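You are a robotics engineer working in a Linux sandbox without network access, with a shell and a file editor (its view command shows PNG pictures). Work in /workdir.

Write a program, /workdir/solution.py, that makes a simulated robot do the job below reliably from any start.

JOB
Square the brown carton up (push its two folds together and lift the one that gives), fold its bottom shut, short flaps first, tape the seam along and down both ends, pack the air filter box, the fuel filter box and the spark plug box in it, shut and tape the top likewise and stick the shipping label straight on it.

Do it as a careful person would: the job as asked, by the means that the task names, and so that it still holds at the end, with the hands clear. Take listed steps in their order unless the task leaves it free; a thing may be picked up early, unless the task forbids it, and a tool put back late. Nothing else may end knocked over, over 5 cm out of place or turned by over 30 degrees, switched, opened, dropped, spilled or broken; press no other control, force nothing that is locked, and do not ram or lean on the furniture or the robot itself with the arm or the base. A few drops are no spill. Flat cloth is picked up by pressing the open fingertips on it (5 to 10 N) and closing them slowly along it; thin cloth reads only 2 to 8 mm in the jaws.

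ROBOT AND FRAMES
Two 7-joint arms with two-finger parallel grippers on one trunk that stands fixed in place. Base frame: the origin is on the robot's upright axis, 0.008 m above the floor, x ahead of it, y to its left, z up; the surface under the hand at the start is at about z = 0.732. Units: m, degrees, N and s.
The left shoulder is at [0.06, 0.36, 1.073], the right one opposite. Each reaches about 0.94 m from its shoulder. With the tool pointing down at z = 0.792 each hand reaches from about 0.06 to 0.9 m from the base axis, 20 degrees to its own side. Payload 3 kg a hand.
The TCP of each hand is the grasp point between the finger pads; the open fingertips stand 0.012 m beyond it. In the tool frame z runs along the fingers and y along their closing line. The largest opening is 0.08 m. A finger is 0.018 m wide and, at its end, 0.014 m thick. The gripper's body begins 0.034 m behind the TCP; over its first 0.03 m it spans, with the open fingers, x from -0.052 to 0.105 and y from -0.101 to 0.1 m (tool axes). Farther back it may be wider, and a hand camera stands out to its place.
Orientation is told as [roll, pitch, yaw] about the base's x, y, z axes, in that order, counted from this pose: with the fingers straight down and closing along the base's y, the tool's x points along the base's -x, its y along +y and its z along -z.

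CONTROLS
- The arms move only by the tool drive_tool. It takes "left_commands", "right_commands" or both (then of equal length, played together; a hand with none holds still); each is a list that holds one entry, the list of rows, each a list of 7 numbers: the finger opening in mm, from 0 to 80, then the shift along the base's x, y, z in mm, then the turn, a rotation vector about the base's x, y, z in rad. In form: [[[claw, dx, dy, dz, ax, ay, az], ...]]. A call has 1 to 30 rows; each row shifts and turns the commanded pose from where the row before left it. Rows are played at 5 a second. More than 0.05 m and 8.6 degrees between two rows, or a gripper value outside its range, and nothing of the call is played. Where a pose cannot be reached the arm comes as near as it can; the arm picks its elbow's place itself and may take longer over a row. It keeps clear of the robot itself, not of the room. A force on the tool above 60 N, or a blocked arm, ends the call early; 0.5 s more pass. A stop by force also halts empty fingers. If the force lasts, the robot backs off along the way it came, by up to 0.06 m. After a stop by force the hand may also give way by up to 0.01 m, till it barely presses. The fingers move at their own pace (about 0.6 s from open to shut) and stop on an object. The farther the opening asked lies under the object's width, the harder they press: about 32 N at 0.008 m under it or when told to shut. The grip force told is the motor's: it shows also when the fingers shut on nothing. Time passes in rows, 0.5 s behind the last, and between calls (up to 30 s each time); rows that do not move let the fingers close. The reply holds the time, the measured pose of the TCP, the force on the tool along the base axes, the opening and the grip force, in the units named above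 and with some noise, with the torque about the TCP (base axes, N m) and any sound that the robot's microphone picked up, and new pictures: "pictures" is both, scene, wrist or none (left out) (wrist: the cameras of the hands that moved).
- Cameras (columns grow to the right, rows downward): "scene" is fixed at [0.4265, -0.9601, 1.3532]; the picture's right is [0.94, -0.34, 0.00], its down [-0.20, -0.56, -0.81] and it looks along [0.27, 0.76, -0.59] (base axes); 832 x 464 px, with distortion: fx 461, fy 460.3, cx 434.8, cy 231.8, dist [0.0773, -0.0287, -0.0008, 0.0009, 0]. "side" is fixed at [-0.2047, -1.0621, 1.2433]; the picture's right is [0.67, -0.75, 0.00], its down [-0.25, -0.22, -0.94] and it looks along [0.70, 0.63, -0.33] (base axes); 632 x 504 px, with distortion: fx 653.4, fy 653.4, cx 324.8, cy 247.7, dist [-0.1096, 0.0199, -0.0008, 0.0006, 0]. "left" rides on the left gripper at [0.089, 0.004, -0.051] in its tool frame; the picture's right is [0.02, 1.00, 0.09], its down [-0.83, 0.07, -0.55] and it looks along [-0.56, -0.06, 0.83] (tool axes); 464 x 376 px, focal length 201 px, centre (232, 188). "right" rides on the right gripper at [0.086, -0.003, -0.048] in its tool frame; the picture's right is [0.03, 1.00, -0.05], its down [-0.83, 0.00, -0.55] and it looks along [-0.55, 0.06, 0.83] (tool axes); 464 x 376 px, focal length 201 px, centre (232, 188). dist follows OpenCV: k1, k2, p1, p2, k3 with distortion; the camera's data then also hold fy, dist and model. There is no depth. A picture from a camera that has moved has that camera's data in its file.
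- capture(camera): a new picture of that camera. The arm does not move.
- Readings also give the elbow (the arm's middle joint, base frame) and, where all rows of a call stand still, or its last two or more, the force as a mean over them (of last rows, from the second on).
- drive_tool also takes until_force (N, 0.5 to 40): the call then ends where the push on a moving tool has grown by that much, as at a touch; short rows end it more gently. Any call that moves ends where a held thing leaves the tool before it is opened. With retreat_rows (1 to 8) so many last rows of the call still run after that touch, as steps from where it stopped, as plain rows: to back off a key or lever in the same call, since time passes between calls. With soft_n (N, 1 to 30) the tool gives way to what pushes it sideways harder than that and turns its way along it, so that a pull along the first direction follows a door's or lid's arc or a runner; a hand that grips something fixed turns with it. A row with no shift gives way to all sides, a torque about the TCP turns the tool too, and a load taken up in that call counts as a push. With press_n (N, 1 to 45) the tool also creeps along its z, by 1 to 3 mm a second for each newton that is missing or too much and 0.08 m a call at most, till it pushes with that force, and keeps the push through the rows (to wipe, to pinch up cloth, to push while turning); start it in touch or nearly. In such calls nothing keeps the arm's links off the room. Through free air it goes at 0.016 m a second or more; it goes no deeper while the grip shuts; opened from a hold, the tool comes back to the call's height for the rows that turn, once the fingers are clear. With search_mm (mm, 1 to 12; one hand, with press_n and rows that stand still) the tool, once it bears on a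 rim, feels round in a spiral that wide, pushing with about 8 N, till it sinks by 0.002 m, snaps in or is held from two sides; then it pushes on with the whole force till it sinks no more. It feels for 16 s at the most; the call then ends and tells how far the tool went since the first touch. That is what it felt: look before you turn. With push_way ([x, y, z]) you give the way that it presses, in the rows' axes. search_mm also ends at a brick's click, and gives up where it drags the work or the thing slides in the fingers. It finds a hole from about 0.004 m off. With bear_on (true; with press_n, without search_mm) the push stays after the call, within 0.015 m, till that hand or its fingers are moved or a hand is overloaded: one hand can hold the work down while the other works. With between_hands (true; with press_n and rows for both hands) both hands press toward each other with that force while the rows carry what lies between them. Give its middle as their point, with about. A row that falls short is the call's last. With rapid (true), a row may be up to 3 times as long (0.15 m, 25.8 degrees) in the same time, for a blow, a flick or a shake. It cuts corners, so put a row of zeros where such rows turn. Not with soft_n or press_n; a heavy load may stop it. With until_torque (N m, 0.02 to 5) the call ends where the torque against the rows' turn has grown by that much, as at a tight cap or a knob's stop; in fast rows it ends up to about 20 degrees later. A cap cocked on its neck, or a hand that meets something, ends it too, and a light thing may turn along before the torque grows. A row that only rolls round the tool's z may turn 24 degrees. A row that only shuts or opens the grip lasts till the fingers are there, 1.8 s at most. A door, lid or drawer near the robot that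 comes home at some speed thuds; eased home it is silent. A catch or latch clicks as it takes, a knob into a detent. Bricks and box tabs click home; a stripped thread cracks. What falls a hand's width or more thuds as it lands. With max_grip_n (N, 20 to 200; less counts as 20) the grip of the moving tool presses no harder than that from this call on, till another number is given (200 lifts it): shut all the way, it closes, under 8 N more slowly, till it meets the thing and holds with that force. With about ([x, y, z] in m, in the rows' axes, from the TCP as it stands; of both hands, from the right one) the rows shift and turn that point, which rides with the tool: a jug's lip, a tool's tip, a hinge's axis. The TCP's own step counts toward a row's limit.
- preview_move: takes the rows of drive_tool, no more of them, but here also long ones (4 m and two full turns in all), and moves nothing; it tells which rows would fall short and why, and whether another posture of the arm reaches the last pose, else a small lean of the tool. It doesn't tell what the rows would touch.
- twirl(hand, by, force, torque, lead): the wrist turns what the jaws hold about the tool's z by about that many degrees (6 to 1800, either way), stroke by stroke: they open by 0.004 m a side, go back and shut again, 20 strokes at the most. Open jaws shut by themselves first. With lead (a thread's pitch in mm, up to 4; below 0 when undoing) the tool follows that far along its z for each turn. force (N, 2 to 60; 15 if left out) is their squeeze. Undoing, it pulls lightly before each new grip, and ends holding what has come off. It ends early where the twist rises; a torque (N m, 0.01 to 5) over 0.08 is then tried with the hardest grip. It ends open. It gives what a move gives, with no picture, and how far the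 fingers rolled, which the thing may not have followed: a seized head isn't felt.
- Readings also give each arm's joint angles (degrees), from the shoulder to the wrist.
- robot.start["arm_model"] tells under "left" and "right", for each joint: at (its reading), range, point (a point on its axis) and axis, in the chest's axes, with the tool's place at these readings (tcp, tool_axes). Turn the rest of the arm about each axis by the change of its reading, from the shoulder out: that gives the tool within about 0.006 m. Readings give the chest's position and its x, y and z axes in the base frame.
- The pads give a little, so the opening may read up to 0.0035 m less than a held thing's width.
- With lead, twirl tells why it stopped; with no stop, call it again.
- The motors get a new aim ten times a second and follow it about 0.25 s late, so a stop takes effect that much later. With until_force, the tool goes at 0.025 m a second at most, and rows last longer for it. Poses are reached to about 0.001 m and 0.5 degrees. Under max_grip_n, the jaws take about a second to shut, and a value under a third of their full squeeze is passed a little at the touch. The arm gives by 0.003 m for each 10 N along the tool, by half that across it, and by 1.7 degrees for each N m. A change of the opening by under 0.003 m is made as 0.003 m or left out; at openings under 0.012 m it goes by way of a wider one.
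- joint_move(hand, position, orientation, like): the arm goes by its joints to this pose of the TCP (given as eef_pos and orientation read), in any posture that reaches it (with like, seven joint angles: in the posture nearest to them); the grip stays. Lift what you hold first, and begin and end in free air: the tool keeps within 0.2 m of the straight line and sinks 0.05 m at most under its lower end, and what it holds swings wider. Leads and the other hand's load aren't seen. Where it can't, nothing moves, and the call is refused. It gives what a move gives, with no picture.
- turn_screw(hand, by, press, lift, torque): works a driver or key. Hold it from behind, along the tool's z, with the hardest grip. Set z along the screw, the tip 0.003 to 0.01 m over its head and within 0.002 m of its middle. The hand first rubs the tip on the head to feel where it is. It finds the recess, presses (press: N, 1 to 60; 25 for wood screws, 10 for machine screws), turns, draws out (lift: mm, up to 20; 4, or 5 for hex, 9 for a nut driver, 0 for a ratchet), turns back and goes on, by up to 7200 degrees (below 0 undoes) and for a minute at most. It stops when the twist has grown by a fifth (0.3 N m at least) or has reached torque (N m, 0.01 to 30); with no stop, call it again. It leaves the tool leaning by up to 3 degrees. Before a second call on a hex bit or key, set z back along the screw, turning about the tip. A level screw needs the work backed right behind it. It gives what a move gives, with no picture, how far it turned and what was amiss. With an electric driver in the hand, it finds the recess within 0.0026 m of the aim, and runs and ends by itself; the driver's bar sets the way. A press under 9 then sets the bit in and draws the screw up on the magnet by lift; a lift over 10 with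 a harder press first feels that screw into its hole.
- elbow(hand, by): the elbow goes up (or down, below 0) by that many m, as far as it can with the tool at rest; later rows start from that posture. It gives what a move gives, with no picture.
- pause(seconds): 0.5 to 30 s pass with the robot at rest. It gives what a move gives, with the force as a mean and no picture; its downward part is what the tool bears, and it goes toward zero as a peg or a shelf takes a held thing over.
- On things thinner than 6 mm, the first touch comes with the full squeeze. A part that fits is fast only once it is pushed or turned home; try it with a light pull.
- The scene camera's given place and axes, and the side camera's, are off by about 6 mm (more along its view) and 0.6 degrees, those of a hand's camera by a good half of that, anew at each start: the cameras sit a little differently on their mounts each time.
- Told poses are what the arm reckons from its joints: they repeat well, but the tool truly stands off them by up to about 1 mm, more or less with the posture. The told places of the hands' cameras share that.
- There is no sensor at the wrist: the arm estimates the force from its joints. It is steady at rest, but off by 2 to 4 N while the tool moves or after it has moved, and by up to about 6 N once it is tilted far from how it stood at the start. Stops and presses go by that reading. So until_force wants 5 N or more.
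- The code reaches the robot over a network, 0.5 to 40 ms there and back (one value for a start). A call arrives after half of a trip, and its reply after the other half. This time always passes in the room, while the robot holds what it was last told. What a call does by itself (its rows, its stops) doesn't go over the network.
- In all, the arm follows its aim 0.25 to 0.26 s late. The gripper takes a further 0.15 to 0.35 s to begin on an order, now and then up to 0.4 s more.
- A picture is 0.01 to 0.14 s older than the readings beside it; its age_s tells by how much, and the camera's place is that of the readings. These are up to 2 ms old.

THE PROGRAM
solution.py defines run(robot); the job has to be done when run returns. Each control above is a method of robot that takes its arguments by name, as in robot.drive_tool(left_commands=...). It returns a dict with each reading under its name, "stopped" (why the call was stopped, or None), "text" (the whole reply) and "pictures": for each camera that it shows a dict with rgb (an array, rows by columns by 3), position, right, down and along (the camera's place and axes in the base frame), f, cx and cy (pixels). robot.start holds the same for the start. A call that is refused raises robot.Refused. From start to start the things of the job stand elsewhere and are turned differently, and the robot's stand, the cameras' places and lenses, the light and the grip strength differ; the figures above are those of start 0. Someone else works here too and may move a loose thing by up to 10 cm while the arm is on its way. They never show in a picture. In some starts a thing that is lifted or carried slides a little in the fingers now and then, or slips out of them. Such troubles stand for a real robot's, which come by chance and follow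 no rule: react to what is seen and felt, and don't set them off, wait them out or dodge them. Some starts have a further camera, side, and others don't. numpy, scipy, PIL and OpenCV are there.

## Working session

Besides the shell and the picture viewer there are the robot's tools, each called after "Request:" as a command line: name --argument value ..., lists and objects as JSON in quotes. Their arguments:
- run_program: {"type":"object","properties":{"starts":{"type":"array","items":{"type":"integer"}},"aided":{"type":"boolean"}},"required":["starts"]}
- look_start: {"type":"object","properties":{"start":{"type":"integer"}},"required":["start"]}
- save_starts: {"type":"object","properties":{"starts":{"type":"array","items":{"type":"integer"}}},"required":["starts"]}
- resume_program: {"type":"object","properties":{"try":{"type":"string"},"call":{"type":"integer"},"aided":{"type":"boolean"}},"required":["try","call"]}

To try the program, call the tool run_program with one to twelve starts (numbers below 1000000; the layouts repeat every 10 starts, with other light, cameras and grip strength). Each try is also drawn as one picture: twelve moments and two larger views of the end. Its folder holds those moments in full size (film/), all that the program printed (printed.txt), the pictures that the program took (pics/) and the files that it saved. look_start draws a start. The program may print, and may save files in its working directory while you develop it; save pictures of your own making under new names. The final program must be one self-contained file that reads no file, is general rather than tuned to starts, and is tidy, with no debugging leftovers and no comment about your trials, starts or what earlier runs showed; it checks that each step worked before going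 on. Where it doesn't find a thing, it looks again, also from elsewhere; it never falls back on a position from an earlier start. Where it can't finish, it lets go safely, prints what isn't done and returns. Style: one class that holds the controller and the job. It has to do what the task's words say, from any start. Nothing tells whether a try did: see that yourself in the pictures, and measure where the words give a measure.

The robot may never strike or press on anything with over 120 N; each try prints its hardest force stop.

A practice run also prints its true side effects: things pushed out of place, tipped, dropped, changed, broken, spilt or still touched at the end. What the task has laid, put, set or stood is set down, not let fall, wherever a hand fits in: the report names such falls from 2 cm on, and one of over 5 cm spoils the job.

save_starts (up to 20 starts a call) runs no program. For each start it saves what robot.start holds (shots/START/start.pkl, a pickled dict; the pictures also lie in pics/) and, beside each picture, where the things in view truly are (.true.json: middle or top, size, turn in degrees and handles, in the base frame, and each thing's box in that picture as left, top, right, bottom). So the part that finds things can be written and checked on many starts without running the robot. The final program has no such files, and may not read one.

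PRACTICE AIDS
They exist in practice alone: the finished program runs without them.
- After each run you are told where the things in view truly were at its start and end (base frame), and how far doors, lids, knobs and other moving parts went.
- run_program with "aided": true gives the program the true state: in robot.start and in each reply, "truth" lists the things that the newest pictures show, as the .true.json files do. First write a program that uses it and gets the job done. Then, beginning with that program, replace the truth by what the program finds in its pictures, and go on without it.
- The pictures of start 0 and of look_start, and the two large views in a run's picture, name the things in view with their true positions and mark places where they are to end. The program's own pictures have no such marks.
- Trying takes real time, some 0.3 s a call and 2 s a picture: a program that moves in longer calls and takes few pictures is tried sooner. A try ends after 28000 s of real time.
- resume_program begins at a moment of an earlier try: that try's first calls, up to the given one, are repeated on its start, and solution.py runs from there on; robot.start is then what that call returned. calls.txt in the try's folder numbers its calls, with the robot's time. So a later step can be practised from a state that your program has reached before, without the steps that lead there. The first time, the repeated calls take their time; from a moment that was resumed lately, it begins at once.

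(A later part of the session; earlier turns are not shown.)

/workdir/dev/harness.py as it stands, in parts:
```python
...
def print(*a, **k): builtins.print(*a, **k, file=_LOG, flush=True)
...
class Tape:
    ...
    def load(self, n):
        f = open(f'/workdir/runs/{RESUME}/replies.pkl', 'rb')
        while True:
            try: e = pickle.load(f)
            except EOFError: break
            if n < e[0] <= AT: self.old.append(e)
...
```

```bash
cd /workdir && sed -n 44,56p runs/087*/calls.txt | cut -c1-200; ls runs/087*/; for d in runs/07[2-9]* runs/080*; do [ -f $d/step0.pkl ] || { echo $d; cat $d/log.txt | cut -c1-700 | tail -8; }; done 2>/dev/null | head -70
```

```text
44 91.2 s drive_tool
45 93.0 s drive_tool
46 94.1 s drive_tool
47 95.5 s drive_tool
48 96.6 s drive_tool
49 97.7 s drive_tool
50 100.0 s drive_tool
51 101.1 s drive_tool
52 102.2 s drive_tool
53 103.9 s drive_tool
54 105.0 s drive_tool
55 106.4 s drive_tool
56 108.1 s drive_tool
calls.txt
film
film.png
log.txt
printed.txt
solution.py
runs/072_start20
 73.8/0.1 t63.3 [0.6282, -0.1197, 0.7947] [0.0, 0.0, 72.3] []
 59.8/0.2 t64.3 [0.6277, -0.12, 0.7649] [0.0, 0.0, 71.8] ["left joints allow a turn about the tool's z of: [340.0, -20.0]"]
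[([0.63, -0.12, 0.751], [0.103, 0.051, 0.037], 0)]
twirl 56.1/0.0 t76.4 [0.6273, -0.1201, 0.7656] [0.1, -0.2, 18.6] ['heard: crack', 'fingers rolled: -8.0', 'strokes: 1']
[([0.631, -0.119, 0.751], [0.103, 0.051, 0.037], 0)]
 56.1/0.1 t77.9 [0.6273, -0.1201, 0.7656] [0.1, -0.2, 18.6] []
twirl 38.4/0.1 t84.1 [0.6272, -0.1202, 0.7656] [0.0, -0.2, 10.6] ['fingers rolled: 8.0', 'strokes: 1']
[([0.631, -0.12, 0.751], [0.103, 0.051, 0.037], 0)]
runs/073_start20
26.2+3 25.8/16.1 t114.1 |  42.5/0.3 t115.4 | 
26.0+5 23.5/18.8 t118.2 heard: crack |  41.8/0.0 t120.0 | 
24.9+7 22.4/17.3 t122.8 |  42.5/0.0 t124.1 | 
24.3+9 22.1/17.8 t126.7 |  42.2/0.1 t128.0 | 
24.1+12 21.8/18.7 t130.7 |  41.8/0.1 t132.0 | 
24.0+16 21.8/19.1 t134.4 |  42.8/0.0 t135.7 | 
24.0+22 21.8/19.7 t138.4 |  42.5/0.1 t139.7 | 
24.0+27 21.4/19.0 t142.7 |  42.2/0.0 t144.0 | 
runs/074_start23
[116. -23.] [124.6  -1.4 -26.7] [ 3.9 -1.1 -5.6] 
[116. -20.] [124.2  -1.3 -23.1] [ 4.1 -0.1 -5.5] 
[116. -17.] [124.3  -1.2 -20.5] [ 4.1  0.1 -5.7] 
[116. -14.] [124.2  -1.6 -17. ] [ 4.3 -0.4 -5. ] heard: rip
[116. -11.] [124.3  -1.3 -13.8] [ 3.5  0.1 -5.3] 
[116.  -8.] [124.3  -1.3 -11.1] [ 3.2 -0.2 -6.2] 
[116.  -5.] [124.1  -0.9  -8.3] [ 3.4 -0.1 -5.9] 
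   [450] peek  true th 87.5 at [-1.9 -0.4 51.7] yaw 0.5 tilt 0.0 flaps [90, 90, 90, 92]
runs/075_start23
[114. -40.] [124.1  -2.2 -42.6] [ 3.7 -1.6 -5.2] heard: snap, rip
[114. -20.] [123.9  -1.4 -22.6] [ 3.9 -2.5 -5.6] 
[122. -20.] [123.9  -0.6 -21.8] [-1.3 -2.5 -4.5] 
[126. -20.] [125.   -0.6 -21.8] [-3.1 -1.5 -4.2] 
[130. -20.] [129.6  -0.2 -21.1] [-2.3 -1.9 -4.2] 
[135. -20.] [134.4  -0.5 -21.2] [-2.9 -1.3 -5.3] 
[145. -20.] [144.3  -0.5 -21.5] [-2.9 -1.4 -4.9] 
   [451] peek  
runs/077_start23
limit 200
23.20> 22.7/0.0 22.7/0.1 22.7/0.0 | 23.05> 22.7/0.1 22.7/0.1 22.7/0.0 | 22.90> 22.7/0.2 22.7/0.0 22.7/0.0 | 22.75> 22.7/0.0 22.7/0.1 22.7/0.0 | 22.60> 22.7/0.1 22.7/0.1 22.7/0.0 | 22.45> 22.7/0.1 22.7/0.1 22.7/0.1 | 22.30> 22.7/0.0 22.7/0.0 22.7/0.0 | 22.15> 22.0/2.1 22.0/1.7 22.0/1.8 | 22.00> 22.0/0.4 22.0/0.6 22.0/0.5 | 21.85> 22.0/0.2 22.0/0.0 22.0/0.3 | 21.70> 22.0/0.0 22.0/0.2 22.0/0.1 | 21.55> 22.0/5.6 22.0/6.1 22.0/6.5 | 21.40> 22.0/6.7 22.0/7.0 22.0/7.0 | 21.25> 22.0/6.5 22.0/6.2 22.0/6.8 | 21.10> 22.0/26.3 22.0/12.6 22.0/12.6 | 20.95> 22.0/13.5 22.0/12.8 22.0/13.4 | 20.50> 22.0/13.3 22.0/13.9 22.0/13.2 | 20.00> 22.0/26.0 22.0/26.0 22.0/25.8 | 19.00> 22.0/39.5 22.0/39.4 22.0/39.6 | 1
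limit 20
23.20> 23.1/0.1 23.1/0.1 23.1/0.0 | 23.05> 24.2/0.0 24.2/0.0 24.2/0.1 | 22.90> 24.2/0.0 24.2/0.0 24.2/0.0 | 22.75> 24.2/0.1 24.2/0.0 24.2/0.1 | 22.60> 23.3/0.1 23.3/0.0 23.3/0.0 | 22.45> 23.3/0.1 23.3/0.1 23.3/0.0 | 22.30> 23.3/0.0 23.3/0.0 23.3/0.0 | 22.15> 23.3/0.1 23.3/0.0 23.3/0.1 | 22.00> 23.3/0.1 23.3/0.1 23.3/0.0 | 21.85> 23.3/0.0 23.3/0.0 23.3/0.1 | 21.70> 22.4/0.1 22.4/0.1 22.4/0.1 | 21.55> 22.4/0.1 22.4/0.0 22.4/0.0 | 21.40> 22.4/0.0 22.4/0.1 22.4/0.0 | 21.25> 22.9/0.0 22.9/0.1 22.9/0.0 | 21.10> 22.0/19.4 22.0/12.7 22.0/13.7 | 20.95> 22.0/0.1 22.0/0.8 22.0/0.4 | 20.50> 22.2/0.0 22.0/17.6 22.0/17.4 | 20.00> 22.0/19.5 22.0/20.2 22.0/19.7 | 19.00> 22.0/19.9 22.0/19.7 22.0/19.7 | 18.00
creep
23.2> 22.7/0.0 23.0> 22.7/0.2 22.8> 22.7/0.0 22.6> 22.7/0.2 22.4> 22.7/0.0 22.2> 22.7/0.1 22.0> 22.7/0.0 21.8> 22.7/0.1 21.6> 22.7/0.1 21.4> 22.7/0.1 21.2> 22.7/0.0 21.0> 22.7/0.0 20.8> 22.7/0.0 20.6> 22.0/15.1 20.4> 22.0/14.7 20.2> 22.0/20.1 20.0> 22.0/19.3 19.8> 22.0/26.4 19.6> 22.0/26.2 19.4> 22.0/33.0 19.2> 22.0/33.0 19.0> 22.0/33.0 18.8> 22.0/33.2 18.6> 22.0/32.9 18.4> 22.0/39.7 18.2> 22.0/39.6 
from shut
22.8> 23.1/0.0 23.1/0.0 | 22.5> 22.0/0.0 22.0/0.2 | 22.2> 22.0/1.2 22.0/0.7 | 21.9> 22.0/0.4 22.0/0.1 | 21.6> 22.0/66.0 22.0/65.4 | 21.3> 22.0/6.4 22.0/6.6 | 21.0> 22.0/13.2 22.0/13.1 | 20.7> 22.0/13.2 22.0/13.9 | 20.4> 22.0/19.6 22.0/19.7 | 
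runs/078_start23

 plain
22.2>0 0 0 (1.1),0 0 0 (0.9), 22.1>0 0 0 (1.1),0 0 0 (1.1), 22.0>0 0 0 (1.1),0 0 0 (0.9), 21.9>0 0 0 (0.9),0 0 0 (1.1), 21.8>4 4 4 (1.1),0 0 0 (1.2), 21.7>0 0 0 (1.1),0 0 0 (0.9), 21.6>0 0 0 (0.9),0 0 0 (1.1), 21.5>6 7 6 (1.1),66 66 66 (1.3), 21.4>7 7 7 (1.1),6 7 7 (1.1), 21.3>7 7 6 (0.9),6 7 7 (1.1), 21.2>6 7 6 (1.2),7 6 6 (0.9), 21.1>13 13 13 (1.8),14 13 13 (1.8), 21.0>13 13 13 (1.8),26 14 13 (1.3), 20.9>26 13 13 (0.9),13 13 14 (1.9), 20.8>20 20 20 (1.3),20 20 20 (1.1), 20.7>20 20 20 (1.3),20 19 20 (0.9), 20.6>20 20 19 (0.9),20 20 20 (1.3), 20.5>13 13 13 (1.2),13 12 13 (1.1), 20.4>20 20 20 (0.9),20 20 20 (1.0), 20.3>20 20 20 (1.1),19 20 20 (1.1), 20.2>20 20 20 (0.9),20 20 20 (0.9), 20.1>20
 moving
22.2>0 0 0 ,0 0 0 , 22.1>0 0 0 ,0 0 0 , 22.0>0 0 0 ,0 0 0 , 21.9>0 0 0 ,0 0 0 , 21.8>0 0 0 ,0 0 0 , 21.7>0 0 0 ,0 0 0 , 21.6>0 0 0 ,0 0 0 , 21.5>7 7 6 ,0 0 0 , 21.4>7 7 7 ,7 7 7 , 21.3>7 7 6 ,6 7 6 , 21.2>7 7 6 ,6 7 7 , 21.1>13 13 14 ,13 14 14 , 21.0>13 13 13 ,13 14 13 , 20.9>14 13 13 ,13 14 13 , 20.8>20 19 20 ,19 20 20 , 20.7>20 20 20 ,20 20 19 , 20.6>20 20 20 ,20 20 20 , 20.5>13 14 13 ,13 14 13 , 20.4>20 20 20 ,19 20 20 , 20.3>20 20 20 ,20 20 20 , 20.2>20 20 20 ,20 20 19 , 20.1>20 20 20 ,19 20 20 , 20.0>26 27 26 ,26 27 26 , 19.9>26 26 26 ,26 27 27 , 19.8>26 26 26 ,26 26 26 , 
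 held
22.2>0 0 0 ,0 1 0 , 22.1>0 0 0 ,0 0 0 , 22.0>0 0 0 ,0 0 0 , 21.9>0 0 0 ,0 0 0 , 21.8>0 0 0 ,0 0 0 , 21.7>0 0 0 ,0 0 0 , 21.6>0 0 0 ,0 0 0 , 21.5>6 6 6 ,65 66 66 , 21.4>6 6 6 ,6 6 7 , 21.3>6 7 7 ,7 7 7 , 21.2>6 7 6 ,6 6 6 , 21.1>13 13 13 ,13 13 13 , 21.0>14 13 13 ,13 14 14 , 20.9>14 13 14 ,13 13 14 , 20.8>20 19 19 ,20 20 20 , 20.7>20 20 20 ,20 20 20 , 20.6>20 20 20 ,20 20 20 , 20.5>13 13 14 ,13 14 13 , 20.4>20 20 20 ,20 20 20 , 20.3>20 20 20 ,20 20 20 , 20.2>20 20 20 ,20 20 20 , 20.1>20 20 20 ,20 20 20 , 20.0>26 26 26 ,26 26 26 , 19.9>26 26 26 ,26 27 26 , 19.8>26 26 26 ,26 26 26 , 
runs/079_start20

 0: 52.7>53.0/0.1 52.4>52.0/0.0 52.1>52.0/0.1 51.8>52.0/0.0 51.5>51.7/0.1 51.2>51.7/0.0 50.9>51.0/0.8 50.6>51.0/0.0heard: crack 50.3>50.0/0.1 50.0>50.0/0.1 49.7>49.6/0.0 49.4>49.3/0.1 49.1>49.3/0.2 48.8>48.3/0.1 48.5>48.3/0.1 48.2>48.3/0.1 47.9>48.3/0.1 47.6>47.3/0.2 47.3>47.3/0.1 47.0>46.9/0.0 46.7>46.9/0.1 46.4>46.2/1.5 | up 46.2/1.0 46.2/1.0 46.2/0.6 46.2/1.1
 1: 52.7>52.7/0.1 52.4>52.7/0.1 52.1>51.7/0.2 51.8>51.7/0.1 51.5>51.7/0.1 51.2>51.7/0.1 50.9>50.7/0.2 50.6>50.7/0.1 50.3>50.7/0.0 50.0>49.6/0.0 49.7>49.6/0.1 49.4>49.6/0.1 49.1>49.3/0.0 48.8>49.3/0.1 48.5>47.9/0.0 48.2>47.9/0.1 47.9>47.9/0.1 47.6>47.9/0.1 47.3>47.6/0.0 47.0>47.6/0.0 46.7>46.6/0.4 46.4>46.6/0.8 | up 46.6/0.1 46.6/0.1 46.6/0.0 47.3/2.1
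 2: 52.8>52.7/0.0 52.5>52.7/0.0 52.2>51.7/0.4 51.9>51.7/0.1 51.6>51.7/0.0 51.3>51.0/0.1 51.0>51.0/0.1 50.7>51.0/0.1 50.4>50.0/0.3 50.1>50.0/0.1 49.8>50.0/0.0 49.5>50.0/0.2 49.2>49.0/0.2 48.9>49.0/0.1 48.6>49.0/0.0 48.3>47.9/0.5 48.0>47.6/0.1 47.7>47.6/0.0 47.4>47.6/0.1 47.1>46.6/0.2 46.8>46.9/0.1 46.5>46.9/0.1 | up 46.9/0.0 46.9/0.3 46.9/0.1 47.3/1.2
 3: 52.8>52.7/0.0 52.5>52.7/0.0 52.2>52.7/0.0 51.9>51.7/0.0 51.6>51.7/0.1 51.3>51.7/0.0 51.0>50.7/0.1 50.7>50.7/0.0 50.4>50.7/0.1 50.1>50.7/0.0 49.8>49.6/0.1 49.5>49.6/0.0 49.2>49.6/0.2 48.9>48.6/0.0 48.6>48.6/0.1 48.3>48.3/0.0 48.0>48.3/0.1 47.7>47.3/0.1 47.4>47.3/0.0 47.1>47.3/0.0 46.8>46.6/0.8 46.5>46.6/1.0 46.2>45.6/6.4 | up 45.6/6.2 45.6/5.4 45.6/5.4 45.6/5.6
 4: 52.9>53.0/0.0 52.6>53.0/0.2 52.3>52.0/0.1 52.0>52.0/0.2 51.7>52.0/0.0 51.4>51.0/0.1 51.1>51.0/0.1 50.8>51.0/0.1 50.5>50.3/0.1 50.2>50.3/0.0 49.9>50.3/0.0 49.6>49.3/0.0 49.3>49.3/0.0 49.0>49.3/0.0 48.7>48.6/0.0 48.4>48.3/0.2 48.1>48.3/0.0 47.8>47.3/0.0 47.5>47.3/0.0 47.2>47.3/0.1 46.9>46.6/1.1 46.6>46.6/0.1 46.3>45.6/5.4 | up 45.6/5.5 45.6/5.7 45.6/6.2 45.6/6.4
 5: 52.9>52.7/0.0 52.6>52.7/0.1 52.3>51.7/0.0 52.0>51.7/0.1 51.7>51.7/0.1 51.4>51.7/0.0 51.1>50.7/0.0 50.8>50.7/0.0 50.5>50.7/0.1 50.2>50.7/0.0 49.9>49.6/0.1 49.6>49.6/0.0 49.3>49.6/0.1 49.0>48.6/0.0 48.7>48.6/0.1 48.4>48.6/0.1 48.1>47.6/0.1 47.8>47.6/0.1 47.5>47.6/0.1 47.2>47.6/0.0 46.9>47.3/0.0 46.6>46.6/1.7 46.3>46.6/0.3 | up 46.6/0.1 46.6/0.1 46.6/0.0 46.6/0.1
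 6: 52.9>52.7/0.1 52.6>52.7/0.0 52.3>52.7/0.0 52.0>51.7/0.0 51.7>51.7/0.0 51.4>51.7/0.0 51.1>50.7/0.1 50.8>50.7/0.0 50.5>50.7/0.1 50.2>50.7/0.1 49.9>49.6/0.1 49.6>49.6/0.1 49.3>49.6/0.1 49.0>48.6/0.1 48.7>48.6/0.1 48.4>48.6/0.0 48.1>47.6/0.1 47.8>47.6/0.2 47.5>47.6/0.0 47.2>47.6/0.1 46.9>46.6/0.1 46.6>46.6/0.1 46.3>46.6/0.1 | up 46.6/0.1 46.6/0.0 46.6/0.0 46.6/0.0
runs/079_start40

 0: 52.7>53.0/0.0 52.4>52.0/0.2 52.1>52.0/0.1 51.8>51.8/0.0 51.5>51.8/0.0 51.2>51.0/1.2 50.9>51.1/1.4 50.6>50.6/2.9 50.3>50.6/0.1heard: crackstopped in row 3 (left hand): the held thing left  50.0>49.6/0.1 49.7>49.6/0.1 49.4>49.4/0.0 49.1>49.4/0.0 48.8>48.5/0.2 48.5>48.5/0.1 48.2>48.5/0.1 47.9>47.5/0.0 47.6>47.5/0.1 47.3>47.5/0.0 47.0>47.0/0.0 46.7>47.0/0.0 46.4>45.8/0.0 | up 45.8/0.0 45.8/0.1 45.8/0.0 45.8/0.0
 1: 52.7>52.9/0.0 52.4>52.9/0.1 52.1>51.8/0.1 51.8>51.8/0.0 51.5>51.8/0.0 51.2>50.9/0.0 50.9>50.9/0.0 50.6>50.9/0.1 50.3>49.9/0.0 50.0>49.9/0.1 49.7>49.9/0.2 49.4>49.9/0.0 49.1>48.8/0.0 48.8>48.8/0.0 48.5>48.7/0.1 48.2>47.8/0.1 47.9>47.8/0.0 47.6>47.8/0.1 47.3>47.8/0.1 47.0>46.8/0.1 46.7>46.8/0.1 46.4>46.8/0.0 | up 46.8/0.2 46.8/0.1 46.8/0.3 46.8/0.1
 2: 52.8>52.8/0.1 52.5>52.8/0.1 52.2>51.8/0.1 51.9>51.8/0.1 51.6>51.4/0.0 51.3>51.4/0.2 51.0>51.4/0.0 50.7>50.4/0.1 50.4>50.4/0.0 50.1>50.4/0.1 49.8>49.4/0.1 49.5>49.4/0.1 49.2>49.4/0.1 48.9>48.4/0.0 48.6>48.4/0.0 48.3>48.4/0.1 48.0>48.4/0.2 47.7>47.4/0.0 47.4>47.4/0.1 47.1>47.4/0.1 46.8>46.4/0.1 46.5>46.4/0.0 | up 46.4/0.2 46.4/0.1 46.4/0.0 46.4/0.3
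 3: 52.8>53.0/0.1 52.5>53.0/0.1 52.2>52.0/0.1 51.9>52.0/0.0 51.6>52.0/0.0 51.3>51.0/0.1 51.0>51.0/0.1 50.7>51.0/0.0 50.4>50.0/0.1 50.1>50.0/0.0 49.8>50.0/0.0 49.5>50.0/0.1 49.2>49.0/0.0 48.9>49.0/0.1 48.6>49.0/0.2 48.3>48.0/0.1 48.0>48.0/0.0 47.7>48.0/0.1 47.4>47.0/0.0 47.1>47.0/0.0 46.8>47.0/0.0 46.5>47.0/0.0 46.2>46.0/0.1 | up 46.0/0.1 46.0/0.0 46.0/0.1 46.0/0.1
 4: 52.9>53.0/0.0 52.6>53.0/0.1 52.3>52.0/0.0 52.0>52.0/0.1 51.7>52.0/0.0 51.4>51.0/0.1 51.1>51.0/0.1 50.8>51.0/0.1 50.5>50.0/0.1 50.2>50.0/0.0 49.9>50.0/0.2 49.6>50.0/0.1 49.3>49.0/0.1 49.0>49.0/0.1 48.7>49.0/0.0 48.4>47.9/0.0 48.1>47.9/0.0 47.8>47.9/0.1 47.5>47.9/0.0 47.2>46.9/0.1 46.9>46.9/0.1 46.6>46.9/0.0 46.3>45.8/0.1 | up 45.8/0.0 45.8/0.2 45.8/0.1 45.8/0.4
 5: 52.9>53.0/0.1 52.6>53.0/0.1 52.3>52.0/0.0 52.0>52.0/0.0 51.7>52.0/0.1 51.4>51.0/0.1 51.1>51.0/0.0 50.8>51.0/0.1 50.5>51.0/0.0 50.2>50.0/0.1 49.9>50.0/0.1 49.6>50.0/0.2 49.3>49.0/0.1 49.0>49.0/0.1 48.7>49.0/0.0 48.4>48.2/0.0 48.1>48.2/0.0 47.8>48.2/0.1 47.5>47.3/0.0 47.2>47.3/0.0 46.9>47.3/0.1 46.6>46.3/0.0 46.3>46.3/0.0 | up 46.3/0.0 46.3/0.1 46.3/0.0 46.3/0.0
```

```bash
cd /workdir && cat > dev/g3.py <<'EOF'
import numpy as np
def run(robot):
    out = open('log.txt', 'w'); h = 'left'; W = 51
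    def rows(R, **k): return robot.drive_tool(**{h + '_commands': [[[float(x) for x in (list(r) + [0] * 7)[:7]] for r in R]]}, **k)
    def S(r): return f"{W - r[h + '_finger_gap'] * 1000:.1f}/{r[h + '_grasp_force']:.1f}" + (r['stopped'] or '')[10:17] + 'CRACK' * ('crack' in r['text'])
    def P(*a, **k): print(*a, **k, file=out, flush=True)
    for d in (0, 1, 1, 1, 2, 2, 2, 2, 2, 3, 3, 3, 3, 3, 2, 1, 4, 4, 4, 5, 5, 6, 6, 7, 7):
        A = W - d
        t = rows([[A + 6]] * 2 + [[A + 6, 0, 0, 5]], max_grip_n=200)['t']
        r = rows([[A, 0, 0, -3], [A - 1.4, 0, 0, -2]] + [[A - 1.4]] * 3, max_grip_n=20)
        q = rows([[A - 1.4]] * 3)
        P(d, S(r), S(q), f"t{r['t'] - t:.1f}", end=' | ')
    rows([[70]] * 2)
    raise SystemExit('test only')
EOF
cp dev/g3.py solution.py
```

```text
(no output)
```

Request:
resume_program --try "084_start20" --call 45

```text
start 20: the program crashed; ended at 197 s after 76 calls; force stops 0; side effects: air filter box broken; picture: runs/088_start20/film.png
truly, at the start (base frame, m): brown carton middle [0.66, -0.335, 0.734], turned -97.0 degrees; air filter box middle [0.63, -0.12, 0.751], turned -107.0 degrees; brown carton inside top [0.615, -0.33, 0.81], turned -97.0 degrees; fuel filter box middle [0.738, -0.162, 0.751], turned 170.0 degrees; spark plug box middle [0.693, 0.0, 0.745], turned 77.0 degrees; shipping label middle [0.796, -0.023, 0.807], turned -119.0 degrees; brown carton back bottom flap middle [0.553, -0.473, 0.743], turned to 0.0 degrees (shut 90.0, open 0.0); brown carton right bottom flap middle [0.552, -0.508, 0.736], turned to -0.0 degrees (shut 90.0, open 0.0); brown carton front bottom flap middle [0.571, -0.324, 0.734], turned to 0.0 degrees (shut 90.0, open 0.0); brown carton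 back wall middle [0.641, -0.484, 0.743], turned to 178.0 degrees (shut 90.0, open 0.0); brown carton left bottom flap middle [0.58, -0.29, 0.74], turned to 0.0 degrees (shut 90.0, open 0.0); brown carton right wall middle [0.636, -0.519, 0.736], turned to 2.0 degrees (shut 90.0, open 0.0); label feeder middle [0.819, -0.035, 0.769], turned -119.0 degrees; brown carton left wall middle [0.664, -0.301, 0.74], turned to 2.0 degrees (shut 90.0, open 0.0); brown carton back top flap middle [0.729, -0.495, 0.743], turned to 0.0 degrees (shut 90.0, open 0.0); brown carton right top flap middle [0.72, -0.53, 0.736], turned to -0.0 degrees (shut 90.0, open 0.0)
truly, at the end (base frame, m): air filter box middle [0.629, -0.122, 0.751], turned -108.0 degrees; brown carton inside top [0.615, -0.33, 0.81], turned -97.0 degrees; fuel filter box middle [0.738, -0.162, 0.751], turned 170.0 degrees; spark plug box middle [0.693, 0.0, 0.745], turned 77.0 degrees; shipping label middle [0.796, -0.023, 0.807], turned -119.0 degrees; brown carton left bottom flap middle [0.58, -0.29, 0.74], turned to 0.0 degrees (shut 90.0, open 0.0); brown carton left wall middle [0.664, -0.301, 0.74], turned to 2.0 degrees (shut 90.0, open 0.0); label feeder middle [0.819, -0.035, 0.769], turned -119.0 degrees; brown carton front bottom flap middle [0.571, -0.324, 0.734], turned to 0.0 degrees (shut 90.0, open 0.0); brown carton left top flap middle [0.748, -0.311, 0.74], turned to 0.0 degrees (shut 90.0, open 0.0); brown carton front top flap middle [0.748, -0.347, 0.734], turned to 0.0 degrees (shut 90.0, open 0.0); brown carton back bottom flap middle [0.553, -0.473, 0.743], turned to 0.0 degrees (shut 90.0, open 0.0); brown carton right bottom flap middle [0.552, -0.508, 0.736], turned to -0.0 degrees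 (shut 90.0, open 0.0); brown carton back wall middle [0.641, -0.484, 0.743], turned to 178.0 degrees (shut 90.0, open 0.0); brown carton right wall middle [0.636, -0.519, 0.736], turned to 2.0 degrees (shut 90.0, open 0.0); brown carton back top flap middle [0.729, -0.495, 0.743], turned to 0.0 degrees (shut 90.0, open 0.0)
truly, parts that move: brown carton back bottom flap turns from 90 (shut) to 0 (open) degrees: 0 at the start, 0 to 0 on the way, 0 at the end; brown carton right bottom flap turns from 90 (shut) to 0 (open) degrees: -0 at the start, -0 to -0 on the way, -0 at the end; brown carton front bottom flap turns from 90 (shut) to 0 (open) degrees: 0 at the start, 0 to 0 on the way, 0 at the end; brown carton back wall turns from 90 (shut) to 0 (open) degrees: 178 at the start, 178 to 178 on the way, 178 at the end; brown carton left bottom flap turns from 90 (shut) to 0 (open) degrees: 0 at the start, 0 to 0 on the way, 0 at the end; brown carton right wall turns from 90 (shut) to 0 (open) degrees: 2 at the start, 2 to 2 on the way, 2 at the end; brown carton left wall turns from 90 (shut) to 0 (open) degrees: 2 at the start, 2 to 2 on the way, 2 at the end; brown carton back top flap turns from 90 (shut) to 0 (open) degrees: 0 at the start, 0 to 0 on the way, 0 at the end
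test only
```

```bash
cd /workdir && cat runs/088*/log.txt
```

```text
0 1.7/0.1 row 5 CRACK 1.7/0.0 t1.9 | 1 2.4/0.0 2.4/0.0 t1.5 | 1 1.4/0.1 1.4/0.1 t1.5 | 1 1.4/0.0 1.4/0.1 t1.5 | 2 2.4/0.0 2.4/0.1 t1.5 | 2 2.4/0.0 2.4/0.0 t1.5 | 2 2.4/0.1 2.4/0.0 t1.5 | 2 2.4/0.1 2.4/0.2 t1.5 | 2 2.4/0.1 2.4/0.0 t1.5 | 3 3.4/0.1 3.4/0.1 t1.6 | 3 3.4/0.2 3.4/0.1 t1.5 | 3 3.4/0.0 3.4/0.0 t1.5 | 3 3.4/0.1 3.4/0.2 t1.5 | 3 3.7/0.0 3.7/0.1 t1.5 | 2 2.0/0.1 2.0/0.1 t1.5 | 1 2.4/0.0 2.4/0.0 t1.5 | 4 4.4/0.1 4.4/0.0 t1.6 | 4 4.4/0.0 4.4/0.1 t1.5 | 4 4.4/0.0 4.4/0.0 t1.6 | 5 5.4/0.1 5.4/0.1 t1.5 | 5 6.1/0.3 6.1/0.1 t1.6 | 6 6.1/0.0 6.1/0.0 t1.5 | 6 7.1/2.4 7.1/2.6 t1.5 | 7 7.1/4.5 7.1/5.0 t1.5 | 7 7.5/6.5 7.5/6.3 t1.6 | 
```

```bash
cd /workdir && cat > dev/g3.py <<'EOF'
import numpy as np
def run(robot):
    out = open('log.txt', 'w'); h = 'left'; W = 51
    def rows(R, **k): return robot.drive_tool(**{h + '_commands': [[[float(x) for x in (list(r) + [0] * 7)[:7]] for r in R]]}, **k)
    def S(r): return f"{W - r[h + '_finger_gap'] * 1000:.1f}/{r[h + '_grasp_force']:.1f}" + (r['stopped'] or '')[10:17] + 'CRACK' * ('crack' in r['text'])
    def P(*a, **k): print(*a, **k, file=out, flush=True)
    for d in (3, 3, 3, 3, 3, 3.5, 3.5, 3.5, 4, 4, 4, 3.5, 3, 2.5, 2):
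        A = W - d
        t = rows([[76]] * 2 + [[76, 0, 0, 3]], max_grip_n=200)['t']
        r = rows([[A, 0, 0, -3]], max_grip_n=200)
        p = robot.pause(seconds=1)
        q = rows([[A]] * 3, max_grip_n=20)
        P(d, S(r), S(p), S(q), f"t{r['t'] - t:.1f}", end=' | ')
    rows([[70]] * 2)
    raise SystemExit('test only')
EOF
cp dev/g3.py solution.py
```

```text
(no output)
```

Request:
resume_program --try "084_start20" --call 45

```text
start 20: the program crashed; ended at 173 s after 61 calls; force stops 0; side effects: none; picture: runs/089_start20/film.png
truly, at the start (base frame, m): brown carton middle [0.66, -0.335, 0.734], turned -97.0 degrees; air filter box middle [0.63, -0.12, 0.751], turned -107.0 degrees; brown carton inside top [0.615, -0.33, 0.81], turned -97.0 degrees; fuel filter box middle [0.738, -0.162, 0.751], turned 170.0 degrees; spark plug box middle [0.693, 0.0, 0.745], turned 77.0 degrees; shipping label middle [0.796, -0.023, 0.807], turned -119.0 degrees; brown carton back bottom flap middle [0.553, -0.473, 0.743], turned to 0.0 degrees (shut 90.0, open 0.0); brown carton right bottom flap middle [0.552, -0.508, 0.736], turned to -0.0 degrees (shut 90.0, open 0.0); brown carton front bottom flap middle [0.571, -0.324, 0.734], turned to 0.0 degrees (shut 90.0, open 0.0); brown carton back wall middle [0.641, -0.484, 0.743], turned to 178.0 degrees (shut 90.0, open 0.0); brown carton left bottom flap middle [0.58, -0.29, 0.74], turned to 0.0 degrees (shut 90.0, open 0.0); brown carton right wall middle [0.636, -0.519, 0.736], turned to 2.0 degrees (shut 90.0, open 0.0); label feeder middle [0.819, -0.035, 0.769], turned -119.0 degrees; brown carton left wall middle [0.664, -0.301, 0.74], turned to 2.0 degrees (shut 90.0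, open 0.0); brown carton back top flap middle [0.729, -0.495, 0.743], turned to 0.0 degrees (shut 90.0, open 0.0); brown carton right top flap middle [0.72, -0.53, 0.736], turned to -0.0 degrees (shut 90.0, open 0.0)
truly, at the end (base frame, m): air filter box middle [0.628, -0.122, 0.751], turned -107.0 degrees; brown carton inside top [0.615, -0.33, 0.81], turned -97.0 degrees; fuel filter box middle [0.738, -0.162, 0.751], turned 170.0 degrees; spark plug box middle [0.693, 0.0, 0.745], turned 77.0 degrees; shipping label middle [0.796, -0.023, 0.807], turned -119.0 degrees; brown carton left bottom flap middle [0.58, -0.29, 0.74], turned to 0.0 degrees (shut 90.0, open 0.0); brown carton left wall middle [0.664, -0.301, 0.74], turned to 2.0 degrees (shut 90.0, open 0.0); label feeder middle [0.819, -0.035, 0.769], turned -119.0 degrees; brown carton front bottom flap middle [0.571, -0.324, 0.734], turned to 0.0 degrees (shut 90.0, open 0.0); brown carton left top flap middle [0.748, -0.311, 0.74], turned to 0.0 degrees (shut 90.0, open 0.0); brown carton front top flap middle [0.748, -0.347, 0.734], turned to 0.0 degrees (shut 90.0, open 0.0); brown carton back bottom flap middle [0.553, -0.473, 0.743], turned to 0.0 degrees (shut 90.0, open 0.0); brown carton right bottom flap middle [0.552, -0.508, 0.736], turned to -0.0 degrees (shut 90.0, open 0.0); brown carton back wall middle [0.641, -0.484, 0.743], turned to 178.0 degrees (shut 90.0, open 0.0); brown carton right wall middle [0.636, -0.519, 0.736], turned to 2.0 degrees (shut 90.0, open 0.0); brown carton back top flap middle [0.729, -0.495, 0.743], turned to 0.0 degrees (shut 90.0, open 0.0)
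truly, parts that move: brown carton back bottom flap turns from 90 (shut) to 0 (open) degrees: 0 at the start, 0 to 0 on the way, 0 at the end; brown carton right bottom flap turns from 90 (shut) to 0 (open) degrees: -0 at the start, -0 to -0 on the way, -0 at the end; brown carton front bottom flap turns from 90 (shut) to 0 (open) degrees: 0 at the start, 0 to 0 on the way, 0 at the end; brown carton back wall turns from 90 (shut) to 0 (open) degrees: 178 at the start, 178 to 178 on the way, 178 at the end; brown carton left bottom flap turns from 90 (shut) to 0 (open) degrees: 0 at the start, 0 to 0 on the way, 0 at the end; brown carton right wall turns from 90 (shut) to 0 (open) degrees: 2 at the start, 2 to 2 on the way, 2 at the end; brown carton left wall turns from 90 (shut) to 0 (open) degrees: 2 at the start, 2 to 2 on the way, 2 at the end; brown carton back top flap turns from 90 (shut) to 0 (open) degrees: 0 at the start, 0 to 0 on the way, 0 at the end
test only
```

```bash
cd /workdir && cat runs/089*/log.txt
```

```text
3 2.0/7.6 2.4/6.3 2.4/6.9 t1.2 | 3 2.0/4.6 2.0/4.9 2.0/4.0 t1.3 | 3 3.4/10.0 3.1/1.9 3.1/1.4 row 1  t1.2 | 3 2.7/0.7 2.7/0.6 2.7/1.1 t1.3 | 3 2.7/1.1 2.7/0.5 2.7/0.8 t1.2 | 3.5 3.1/2.4 3.1/2.1 3.1/2.1 t1.3 | 3.5 3.7/6.1 3.7/6.1 3.7/6.2 t1.2 | 3.5 3.1/2.4 3.1/2.8 3.1/1.8 t1.2 | 4 3.4/2.7 3.4/2.3 3.4/2.7 t1.2 | 4 3.4/3.2 3.4/2.9 3.4/2.9 t1.2 | 4 3.4/3.6 3.4/3.2 3.4/3.6 t1.3 | 3.5 3.7/6.1 3.7/7.0 3.7/6.2 t1.2 | 3 2.7/0.7 2.7/0.9 2.7/1.0 t1.2 | 2.5 2.7/0.1 2.7/0.3 2.7/0.2 t1.3 | 2 1.7/0.0 1.7/0.0 1.7/0.0 t1.2 | 
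```

```bash
cd /workdir && cat > dev/g3.py <<'EOF'
import numpy as np
def run(robot):
    out = open('log.txt', 'w'); h = 'left'; W = 51
    def rows(R, **k): return robot.drive_tool(**{h + '_commands': [[[float(x) for x in (list(r) + [0] * 7)[:7]] for r in R]]}, **k)
    def S(r): return f"{W - r[h + '_finger_gap'] * 1000:.1f}/{r[h + '_grasp_force']:.0f}" + (r['stopped'] or '')[10:17] + 'CRACK' * ('crack' in r['text'])
    def P(*a, **k): print(*a, **k, file=out, flush=True)
    for i, d in enumerate([2] * 10 + [3] * 12 + [4] * 10):
        A = W - d; up = (7, 25)[i % 2]
        t = rows([[A + up]] * 2 + [[A + up, 0, 0, 5]], max_grip_n=200)['t']
        r = rows([[A, 0, 0, -3], [A - 1.4, 0, 0, -2]] + [[A - 1.4]] * 3, max_grip_n=200)
        q = rows([[A - 1.4]] * 3, max_grip_n=20)
        P(d, S(r), S(q), f"t{r['t'] - t:.1f}", end=' | ')
    rows([[70]] * 2)
    raise SystemExit('test only')
EOF
cp dev/g3.py solution.py
```

```text
(no output)
```

Request:
resume_program --try "084_start20" --call 45

```text
start 20: the program crashed; ended at 227 s after 97 calls; force stops 0; side effects: none; picture: runs/090_start20/film.png
truly, at the start (base frame, m): brown carton middle [0.66, -0.335, 0.734], turned -97.0 degrees; air filter box middle [0.63, -0.12, 0.751], turned -107.0 degrees; brown carton inside top [0.615, -0.33, 0.81], turned -97.0 degrees; fuel filter box middle [0.738, -0.162, 0.751], turned 170.0 degrees; spark plug box middle [0.693, 0.0, 0.745], turned 77.0 degrees; shipping label middle [0.796, -0.023, 0.807], turned -119.0 degrees; brown carton back bottom flap middle [0.553, -0.473, 0.743], turned to 0.0 degrees (shut 90.0, open 0.0); brown carton right bottom flap middle [0.552, -0.508, 0.736], turned to -0.0 degrees (shut 90.0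, open 0.0); brown carton front bottom flap middle [0.571, -0.324, 0.734], turned to 0.0 degrees (shut 90.0, open 0.0); brown carton back wall middle [0.641, -0.484, 0.743], turned to 178.0 degrees (shut 90.0, open 0.0); brown carton left bottom flap middle [0.58, -0.29, 0.74], turned to 0.0 degrees (shut 90.0, open 0.0); brown carton right wall middle [0.636, -0.519, 0.736], turned to 2.0 degrees (shut 90.0, open 0.0); label feeder middle [0.819, -0.035, 0.769], turned -119.0 degrees; brown carton left wall middle [0.664, -0.301, 0.74], turned to 2.0 degrees (shut 90.0, open 0.0); brown carton back top flap middle [0.729, -0.495, 0.743], turned to 0.0 degrees (shut 90.0, open 0.0); brown carton right top flap middle [0.72, -0.53, 0.736], turned to -0.0 degrees (shut 90.0, open 0.0)
truly, at the end (base frame, m): air filter box middle [0.629, -0.121, 0.751], turned -107.0 degrees; brown carton inside top [0.615, -0.33, 0.81], turned -97.0 degrees; fuel filter box middle [0.738, -0.162, 0.751], turned 170.0 degrees; spark plug box middle [0.693, 0.0, 0.745], turned 77.0 degrees; shipping label middle [0.796, -0.023, 0.807], turned -119.0 degrees; brown carton left bottom flap middle [0.58, -0.29, 0.74], turned to 0.0 degrees (shut 90.0, open 0.0); brown carton left wall middle [0.664, -0.301, 0.74], turned to 2.0 degrees (shut 90.0, open 0.0); label feeder middle [0.819, -0.035, 0.769], turned -119.0 degrees; brown carton front bottom flap middle [0.571, -0.324, 0.734], turned to 0.0 degrees (shut 90.0, open 0.0); brown carton left top flap middle [0.748, -0.311, 0.74], turned to 0.0 degrees (shut 90.0, open 0.0); brown carton front top flap middle [0.748, -0.347, 0.734], turned to 0.0 degrees (shut 90.0, open 0.0); brown carton back bottom flap middle [0.553, -0.473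, 0.743], turned to 0.0 degrees (shut 90.0, open 0.0); brown carton right bottom flap middle [0.552, -0.508, 0.736], turned to -0.0 degrees (shut 90.0, open 0.0); brown carton back wall middle [0.641, -0.484, 0.743], turned to 178.0 degrees (shut 90.0, open 0.0); brown carton right wall middle [0.636, -0.519, 0.736], turned to 2.0 degrees (shut 90.0, open 0.0); brown carton back top flap middle [0.729, -0.495, 0.743], turned to 0.0 degrees (shut 90.0, open 0.0)
truly, parts that move: brown carton back bottom flap turns from 90 (shut) to 0 (open) degrees: 0 at the start, 0 to 0 on the way, 0 at the end; brown carton right bottom flap turns from 90 (shut) to 0 (open) degrees: -0 at the start, -0 to -0 on the way, -0 at the end; brown carton front bottom flap turns from 90 (shut) to 0 (open) degrees: 0 at the start, 0 to 0 on the way, 0 at the end; brown carton back wall turns from 90 (shut) to 0 (open) degrees: 178 at the start, 178 to 178 on the way, 178 at the end; brown carton left bottom flap turns from 90 (shut) to 0 (open) degrees: 0 at the start, 0 to 0 on the way, 0 at the end; brown carton right wall turns from 90 (shut) to 0 (open) degrees: 2 at the start, 2 to 2 on the way, 2 at the end; brown carton left wall turns from 90 (shut) to 0 (open) degrees: 2 at the start, 2 to 2 on the way, 2 at the end; brown carton back top flap turns from 90 (shut) to 0 (open) degrees: 0 at the start, 0 to 0 on the way, 0 at the end
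test only
```

```bash
cd /workdir && cat runs/090*/log.txt
```

```text
2 9.9/12 row 5  3.7/0 t1.7 | 2 3.7/0 3.7/0 t1.6 | 2 3.7/0 3.7/0 t1.5 | 2 3.7/0 3.7/0 t1.6 | 2 3.7/0 3.7/0 t1.5 | 2 3.7/0 3.7/0 t1.5 | 2 3.7/0 3.7/0 t1.5 | 2 3.7/0 3.7/0 t1.5 | 2 3.7/0 3.7/0 t1.5 | 2 3.7/0 3.7/0 t1.5 | 3 4.8/0 4.8/0 t1.6 | 3 4.8/0 4.8/0 t1.5 | 3 4.8/0 4.8/0 t1.6 | 3 4.8/0 4.8/0 t1.5 | 3 4.8/0 4.8/0 t1.6 | 3 4.8/0 4.8/0 t1.5 | 3 4.8/0 4.8/0 t1.5 | 3 4.8/0 4.8/0 t1.5 | 3 4.8/0 4.8/0 t1.5 | 3 4.8/0 4.8/0 t1.5 | 3 4.8/0 4.8/0 t1.5 | 3 4.8/0 4.8/0 t1.5 | 4 5.8/0 5.8/0 t1.5 | 4 5.8/0 5.8/0 t1.5 | 4 5.8/0 5.8/0 t1.5 | 4 5.8/0 5.8/0 t1.5 | 4 5.8/0 5.8/0 t1.5 | 4 5.8/0 5.8/0 t1.5 | 4 5.8/0 5.8/0 t1.5 | 4 5.8/0 5.8/0 t1.5 | 4 5.8/0 5.8/0 t1.5 | 4 5.8/0 5.8/0 t1.5 | 
```

```bash
cd /workdir && tail -32 runs/082_start20/solution.py; cat runs/081*/log.txt | cut -c1-1500; tail -15 runs/081*/solution.py; cat runs/080*/log.txt | cut -c1-900
```

```text
import numpy as np
def run(robot):
    out = open('log.txt', 'w')
    T = {t['name']: t for t in robot.start['truth']}
    for name in ('air filter box', 'fuel filter box'):
        p = np.array(T[name]['centre']) + [0, 0, 0.013]; W = sorted(T[name]['size'])[1] * 1000; yaw = (T[name]['yaw'] + 110) % 180 - 110
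        h = 'left' if p[1] > -0.14 else 'right'
        def fmt(r): return f"{r[h + '_finger_gap'] * 1000:.1f}/{r[h + '_grasp_force']:.0f}" + ''.join(l for l in r['text'].splitlines() if 'heard' in l) + (r['stopped'] or '')[:20]
        def rows(R, **k): return robot.drive_tool(**{h + '_commands': [[[float(x) for x in (list(r) + [0] * 7)[:7]] for r in R]]}, **k)
        robot.joint_move(hand=h, position=[p[0] - 0.03, p[1], p[2] + 0.18], orientation=[0, 0, yaw]); rows([[80, 10, 0, -30]] * 3 + [[W + 20, 0, 0, -30]] * 3, max_grip_n=20)
        print('\n', name, W, h, end=': ', file=out); w = W - 3.0
        for k in range(8):
            rows([[w + (6, 12.2, 7.6, 20.8, 5.3, 9, 15, 6.5)[k]]])
            r = rows([[w]] * 3)
            print(f'{w:.1f}>' + fmt(r), fmt(robot.pause(seconds=3)), end=' | ', file=out, flush=True)
            if 'crack' in r['text']: break
            w = min(w, r[h + '_finger_gap'] * 1000 - 1.6)
        rows([[W + 20]]); rows([[W + 20, -5, 0, 30]] * 6); robot.joint_move(hand=h, position=[0.5, 0.4 * (1 if h == 'left' else -1), 1.0], orientation=[0, 0, 0])
        print('full', fmt(rows([[0]] * 3, max_grip_n=200)), file=out); rows([[80]])
    out.flush()
    raise SystemExit('test only')

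 200
 0.3: 111 000 000 000 000 000 000 000 000 000 000 000 
0.45: 111 XXX XXX 000 000 111 000 000 000 000 000 000 
0.55: 111 111 111 111 111 111 111 111 111 111 111 111 
 0.7: 111 111 111 111 111 111 111 111 111 111 111 111 
 0.9: 222 222 222 422 422 222 422 422 222 222 222 422 
 1.0: 222 222 222 222 222 422 222 222 222 422 222 222 
1.15: 222 222 422 222 422 422 222 222 222 222 222 222 
 1.3: 333 333 333 333 333 333 333 333 333 333 333 333 
 1.6: 333 333 333 333 333 333 333 333 333 333 333 333 
   2: 444 444 444 444 444 444 444 444 444 444 444 444 
 2.5: 444 444 444 555 444 444 455 444 444 444 444 444 
   3: 666 666 666 666 666 666 666 666 666 666 666 666 
   4: 888 777 777 777 777 777 777 777 777 777 777 777 
  22: XXX XXX XXX XXX XXX XXX XXX XXX XXX XXX XXX XXX 
 20
 0.3: ... 111 000 ... 000 ... 000 000 000 000 ... 101 
0.45: ... 000 000 ... 000 ... 000 000 111 000 000 000 
0.55: 041 000 311 ... .11 ... 000 111 000 111 000 111 
 0.7: 000 111 311 ... 311 ... 111 311 000 111 000 111 
 0.9: 000 222 422 .22 322 222 322 322 322 322 000 322 
 1.0: 222 222 322 422 322 222 322 322 322 322 000 322 
1.15: 000 222 422 000 322 ... 111 322 322 322 000 422 
 1.3: 333 222 333 333 333 .22 333 333 333 333 000 333 
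 1.6: 333 333 333 000 333 333 333 333 333 333 333 333 
   2: 333 333 333 033 333 333 333 333 333 333 333 333 
 2.5: 333 333 333 333 033 333 333 333 333 333 333 233 
   3: 333 333 222 333 222 333 333 333 333 222 333 333 
   4: 333 222 222 333 333 333 333 333 333 333 333 333 
  22: 333 333 333 333 333 333 333 333 222 333 333 333 
import numpy as np
def run(robot):
    out = open('log.txt', 'w')
    F = lambda r: '.' if r['right_finger_gap'] > 0.0224 else '0123456789XX'[round(r['right_grasp_force'] / 6.6)]
    def rows(ws, dz=0, **k): return robot.drive_tool(right_commands=[[[float(w), 0, 0, dz * (-1) ** i, 0, 0, 0] for i, w in enumerate(ws)]], **k)
    for limit in (200, 20):
        rows([80], max_grip_n=limit)
        print('\n', limit, end='', file=out)
        for u in (0.3, 0.45, 0.55, 0.7, 0.9, 1.0, 1.15, 1.3, 1.6, 2, 2.5, 3, 4, 22):
            print(f'\n{u:4}: ', end='', file=out); w = 22 - u
            for k, up in enumerate((4, 5.3, 6.1, 7.6, 9, 10.4, 12.2, 15, 18.3, 21, 25, 30)):
                rows([max(w, 19) + up])
                print(F(rows([w], 0.3 * (-1) ** k)) + F(robot.pause(seconds=0.5)) + F(robot.pause(seconds=0.7)), end=' ', file=out, flush=True)
    rows([60]); out.flush()
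    raise SystemExit('test only')

 air filter box 51.0 200
 1.6 0.3: 50.3/4 50.3/4 47.9/3heard: crackstopped in row 4 (le 49.0/0 49.0/0 
 fuel filter box 39.0 20
 1.6 0.3: 37.4/0 37.4/0 37.4/0 37.4/0 37.4/0 
 1.6 0: 37.4/0 37.4/0 36.4/0 37.4/0 37.4/0 
 2.0 0.3: 37.4/0 37.4/0 38.4/0 37.4/0 36.4/0 
 2.0 0: 37.4/0 36.4/0 38.4/0 37.7/0 37.1/0 
 2.5 0.3: 37.1/0 37.1/0 38.1/0 37.1/0 36.0/0 
 2.5 0: 36.0/0 36.0/0 38.1/0 37.1/0 36.0/0 
 air filter box 51.0 200
 1.6 0.3: 50.2/8 50.3/7 50.3/7 42.2/18heard: crackstopped in row 3 (le 49.1/0 
 fuel filter box 39.0 20
 1.6 0.3: 37.7/0heard: crackstopped in row 4 (ri 38.2/0 39.1/0 37.1/0 37.1/0 
```

```bash
cd /workdir && dur(){ awk -v a=$2 -v b=$3 '$1>=a-1&&$1<=b{if(p)printf "%s:%.1f ",$1,$2-p;p=$2}END{print ""}' runs/$1/calls.txt; }; dur 084_start20 45 47; dur 084_start27 44 44;  dur 084_start27 88 88; dur 084_start27 373 373; dur 084_start27 394 394; dur 084_start27 405 405; dur 083_start20 54 54; dur 083_start20 127 127; dur 082_start20 2 30; dur 082_start40 2 50; head -3 runs/082_start20/calls.txt; python3 - <<'EOF'
import pickle
f=open('runs/084_start20/replies.pkl','rb')
while True:
    n,c,r=pickle.load(f)
    if n==46: print([l for l in r['text'].splitlines() if not l.startswith(('right','chest'))]); break
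EOF
```

```text
45:1.8 46:2.4 47:1.3 
44:2.5 
88:2.5 
373:2.7 
394:2.5 
405:2.4 
54:2.1 
127:2.5 
2:1.8 3:1.3 4:1.3 5:3.5 6:0.9 7:1.7 8:3.5 9:1.1 10:1.4 11:3.5 12:1.1 13:1.7 14:3.2 15:2.5 16:1.3 17:2.3 18:1.9 19:2.2 20:2.0 21:3.5 22:1.1 23:1.9 24:3.5 25:1.0 26:1.5 27:3.5 28:1.1 29:2.1 30:3.5 
2:1.7 3:1.5 4:1.3 5:3.5 6:1.2 7:1.7 8:3.5 9:1.1 10:1.7 11:3.5 12:1.1 13:2.3 14:3.5 15:1.2 16:1.7 17:3.6 18:1.1 19:1.7 20:3.5 21:1.1 22:2.3 23:3.5 24:1.1 25:1.5 26:3.5 27:1.1 28:1.7 29:2.7 30:1.9 31:1.3 32:2.7 33:1.9 34:3.4 35:1.3 36:3.5 37:1.1 38:2.0 39:3.5 40:1.1 41:1.7 42:3.5 43:1.1 44:2.3 45:3.5 46:1.2 47:1.7 48:3.5 49:1.1 50:2.0 
1 2.6 s joint_move
2 4.4 s drive_tool
3 5.7 s drive_tool
['t: 95.4', 'left_eef_pos: [0.6344, -0.1048, 0.7666]', 'left_orientation: [0.1, 26.9, -107.2]', 'left_ft_force: [0.1, 0.8, 0.8]', 'left_mean force: [0.17, 1.2, 1.0]', 'left_ft_torque: [-0.17, 0.29, 0.01]', 'left_finger_gap: 0.0405', 'left_grasp_force: 10.1', 'left_joint angles: [45.1, 69.1, -0.9, 52.9, -24.1, 72.6, -52.3]', 'left_elbow: [0.29, 0.131, 1.1091]', "left joints allow a turn about the tool's z of: [160.0, -180.0]", 'heard: crack', 'stopped in row 3 (left hand): the held thing left the tool; the commanded pose is now the measured one']
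```

```bash
cd /workdir && cat > dev/g3.py <<'EOF'
import numpy as np
def run(robot):
    out = open('log.txt', 'w'); h = 'left'; W = 51
    def rows(R, **k): return robot.drive_tool(**{h + '_commands': [[[float(x) for x in (list(r) + [0] * 7)[:7]] for r in R]]}, **k)
    g = lambda r: r[h + '_finger_gap'] * 1000
    F = lambda r: r[h + '_grasp_force']
    def S(r, N): return f"{g(r) - N:.1f}/{F(r):.1f}" + '!' * bool(r['stopped'])
    def P(*a, **k): print(*a, **k, file=out, flush=True)
    def width(W):
        for N in np.arange(W + 1, 10, -1):
            rows([[N + 7]], max_grip_n=200); r = rows([[N]])
            if F(r) > 1.2: return g(r) + F(r) / 2.6
    for _ in range(2): r = rows([[W - 18]] * 8, max_grip_n=200); P(S(r, W - 18)); rows([[W + 5]])
    W = width(W - 5); P(W)
    for name in ('still3', 'single', 'lower', 'max20', 'moving'):
        P('\n' + name, end=' ')
        for d in (2, 2.5, 3, 3.5, 4, 5):
            P(f'\n d{d}', end=' ')
            for rep in range(4):
                g0 = g(rows([[W + 5 + rep * 2.3]] * 2, max_grip_n=200)); N = g0 - round(g0 - (W - d) - 0.4) - 0.4
                if name == 'still3': r = rows([[N]] * 3)
                if name == 'single': r = rows([[N]])
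                if name == 'lower': r = rows([[N + 1], [N], [N]])
                if name == 'max20': r = rows([[N]] * 3, max_grip_n=20)
                if name == 'moving': r = rows([[N, 0, 0, 0.6 * (-1) ** i, 0, 0, 0.02 * (-1) ** i] for i in range(6)])
                q = rows([[N]] * 4)
                P(f'{W - N:.1f}>' + S(r, N) + (',' + S(q, N) if abs(g(q) - g(r)) > 0.2 or abs(F(q) - F(r)) > 1.3 or q['stopped'] else ''), end=' ')
                if r['stopped'] or q['stopped']: W = width(W); P(f'W{W:.1f}', end=' ')
    rows([[70]] * 2)
    raise SystemExit('test only')
EOF
cp dev/g3.py solution.py
```

```text
(no output)
```

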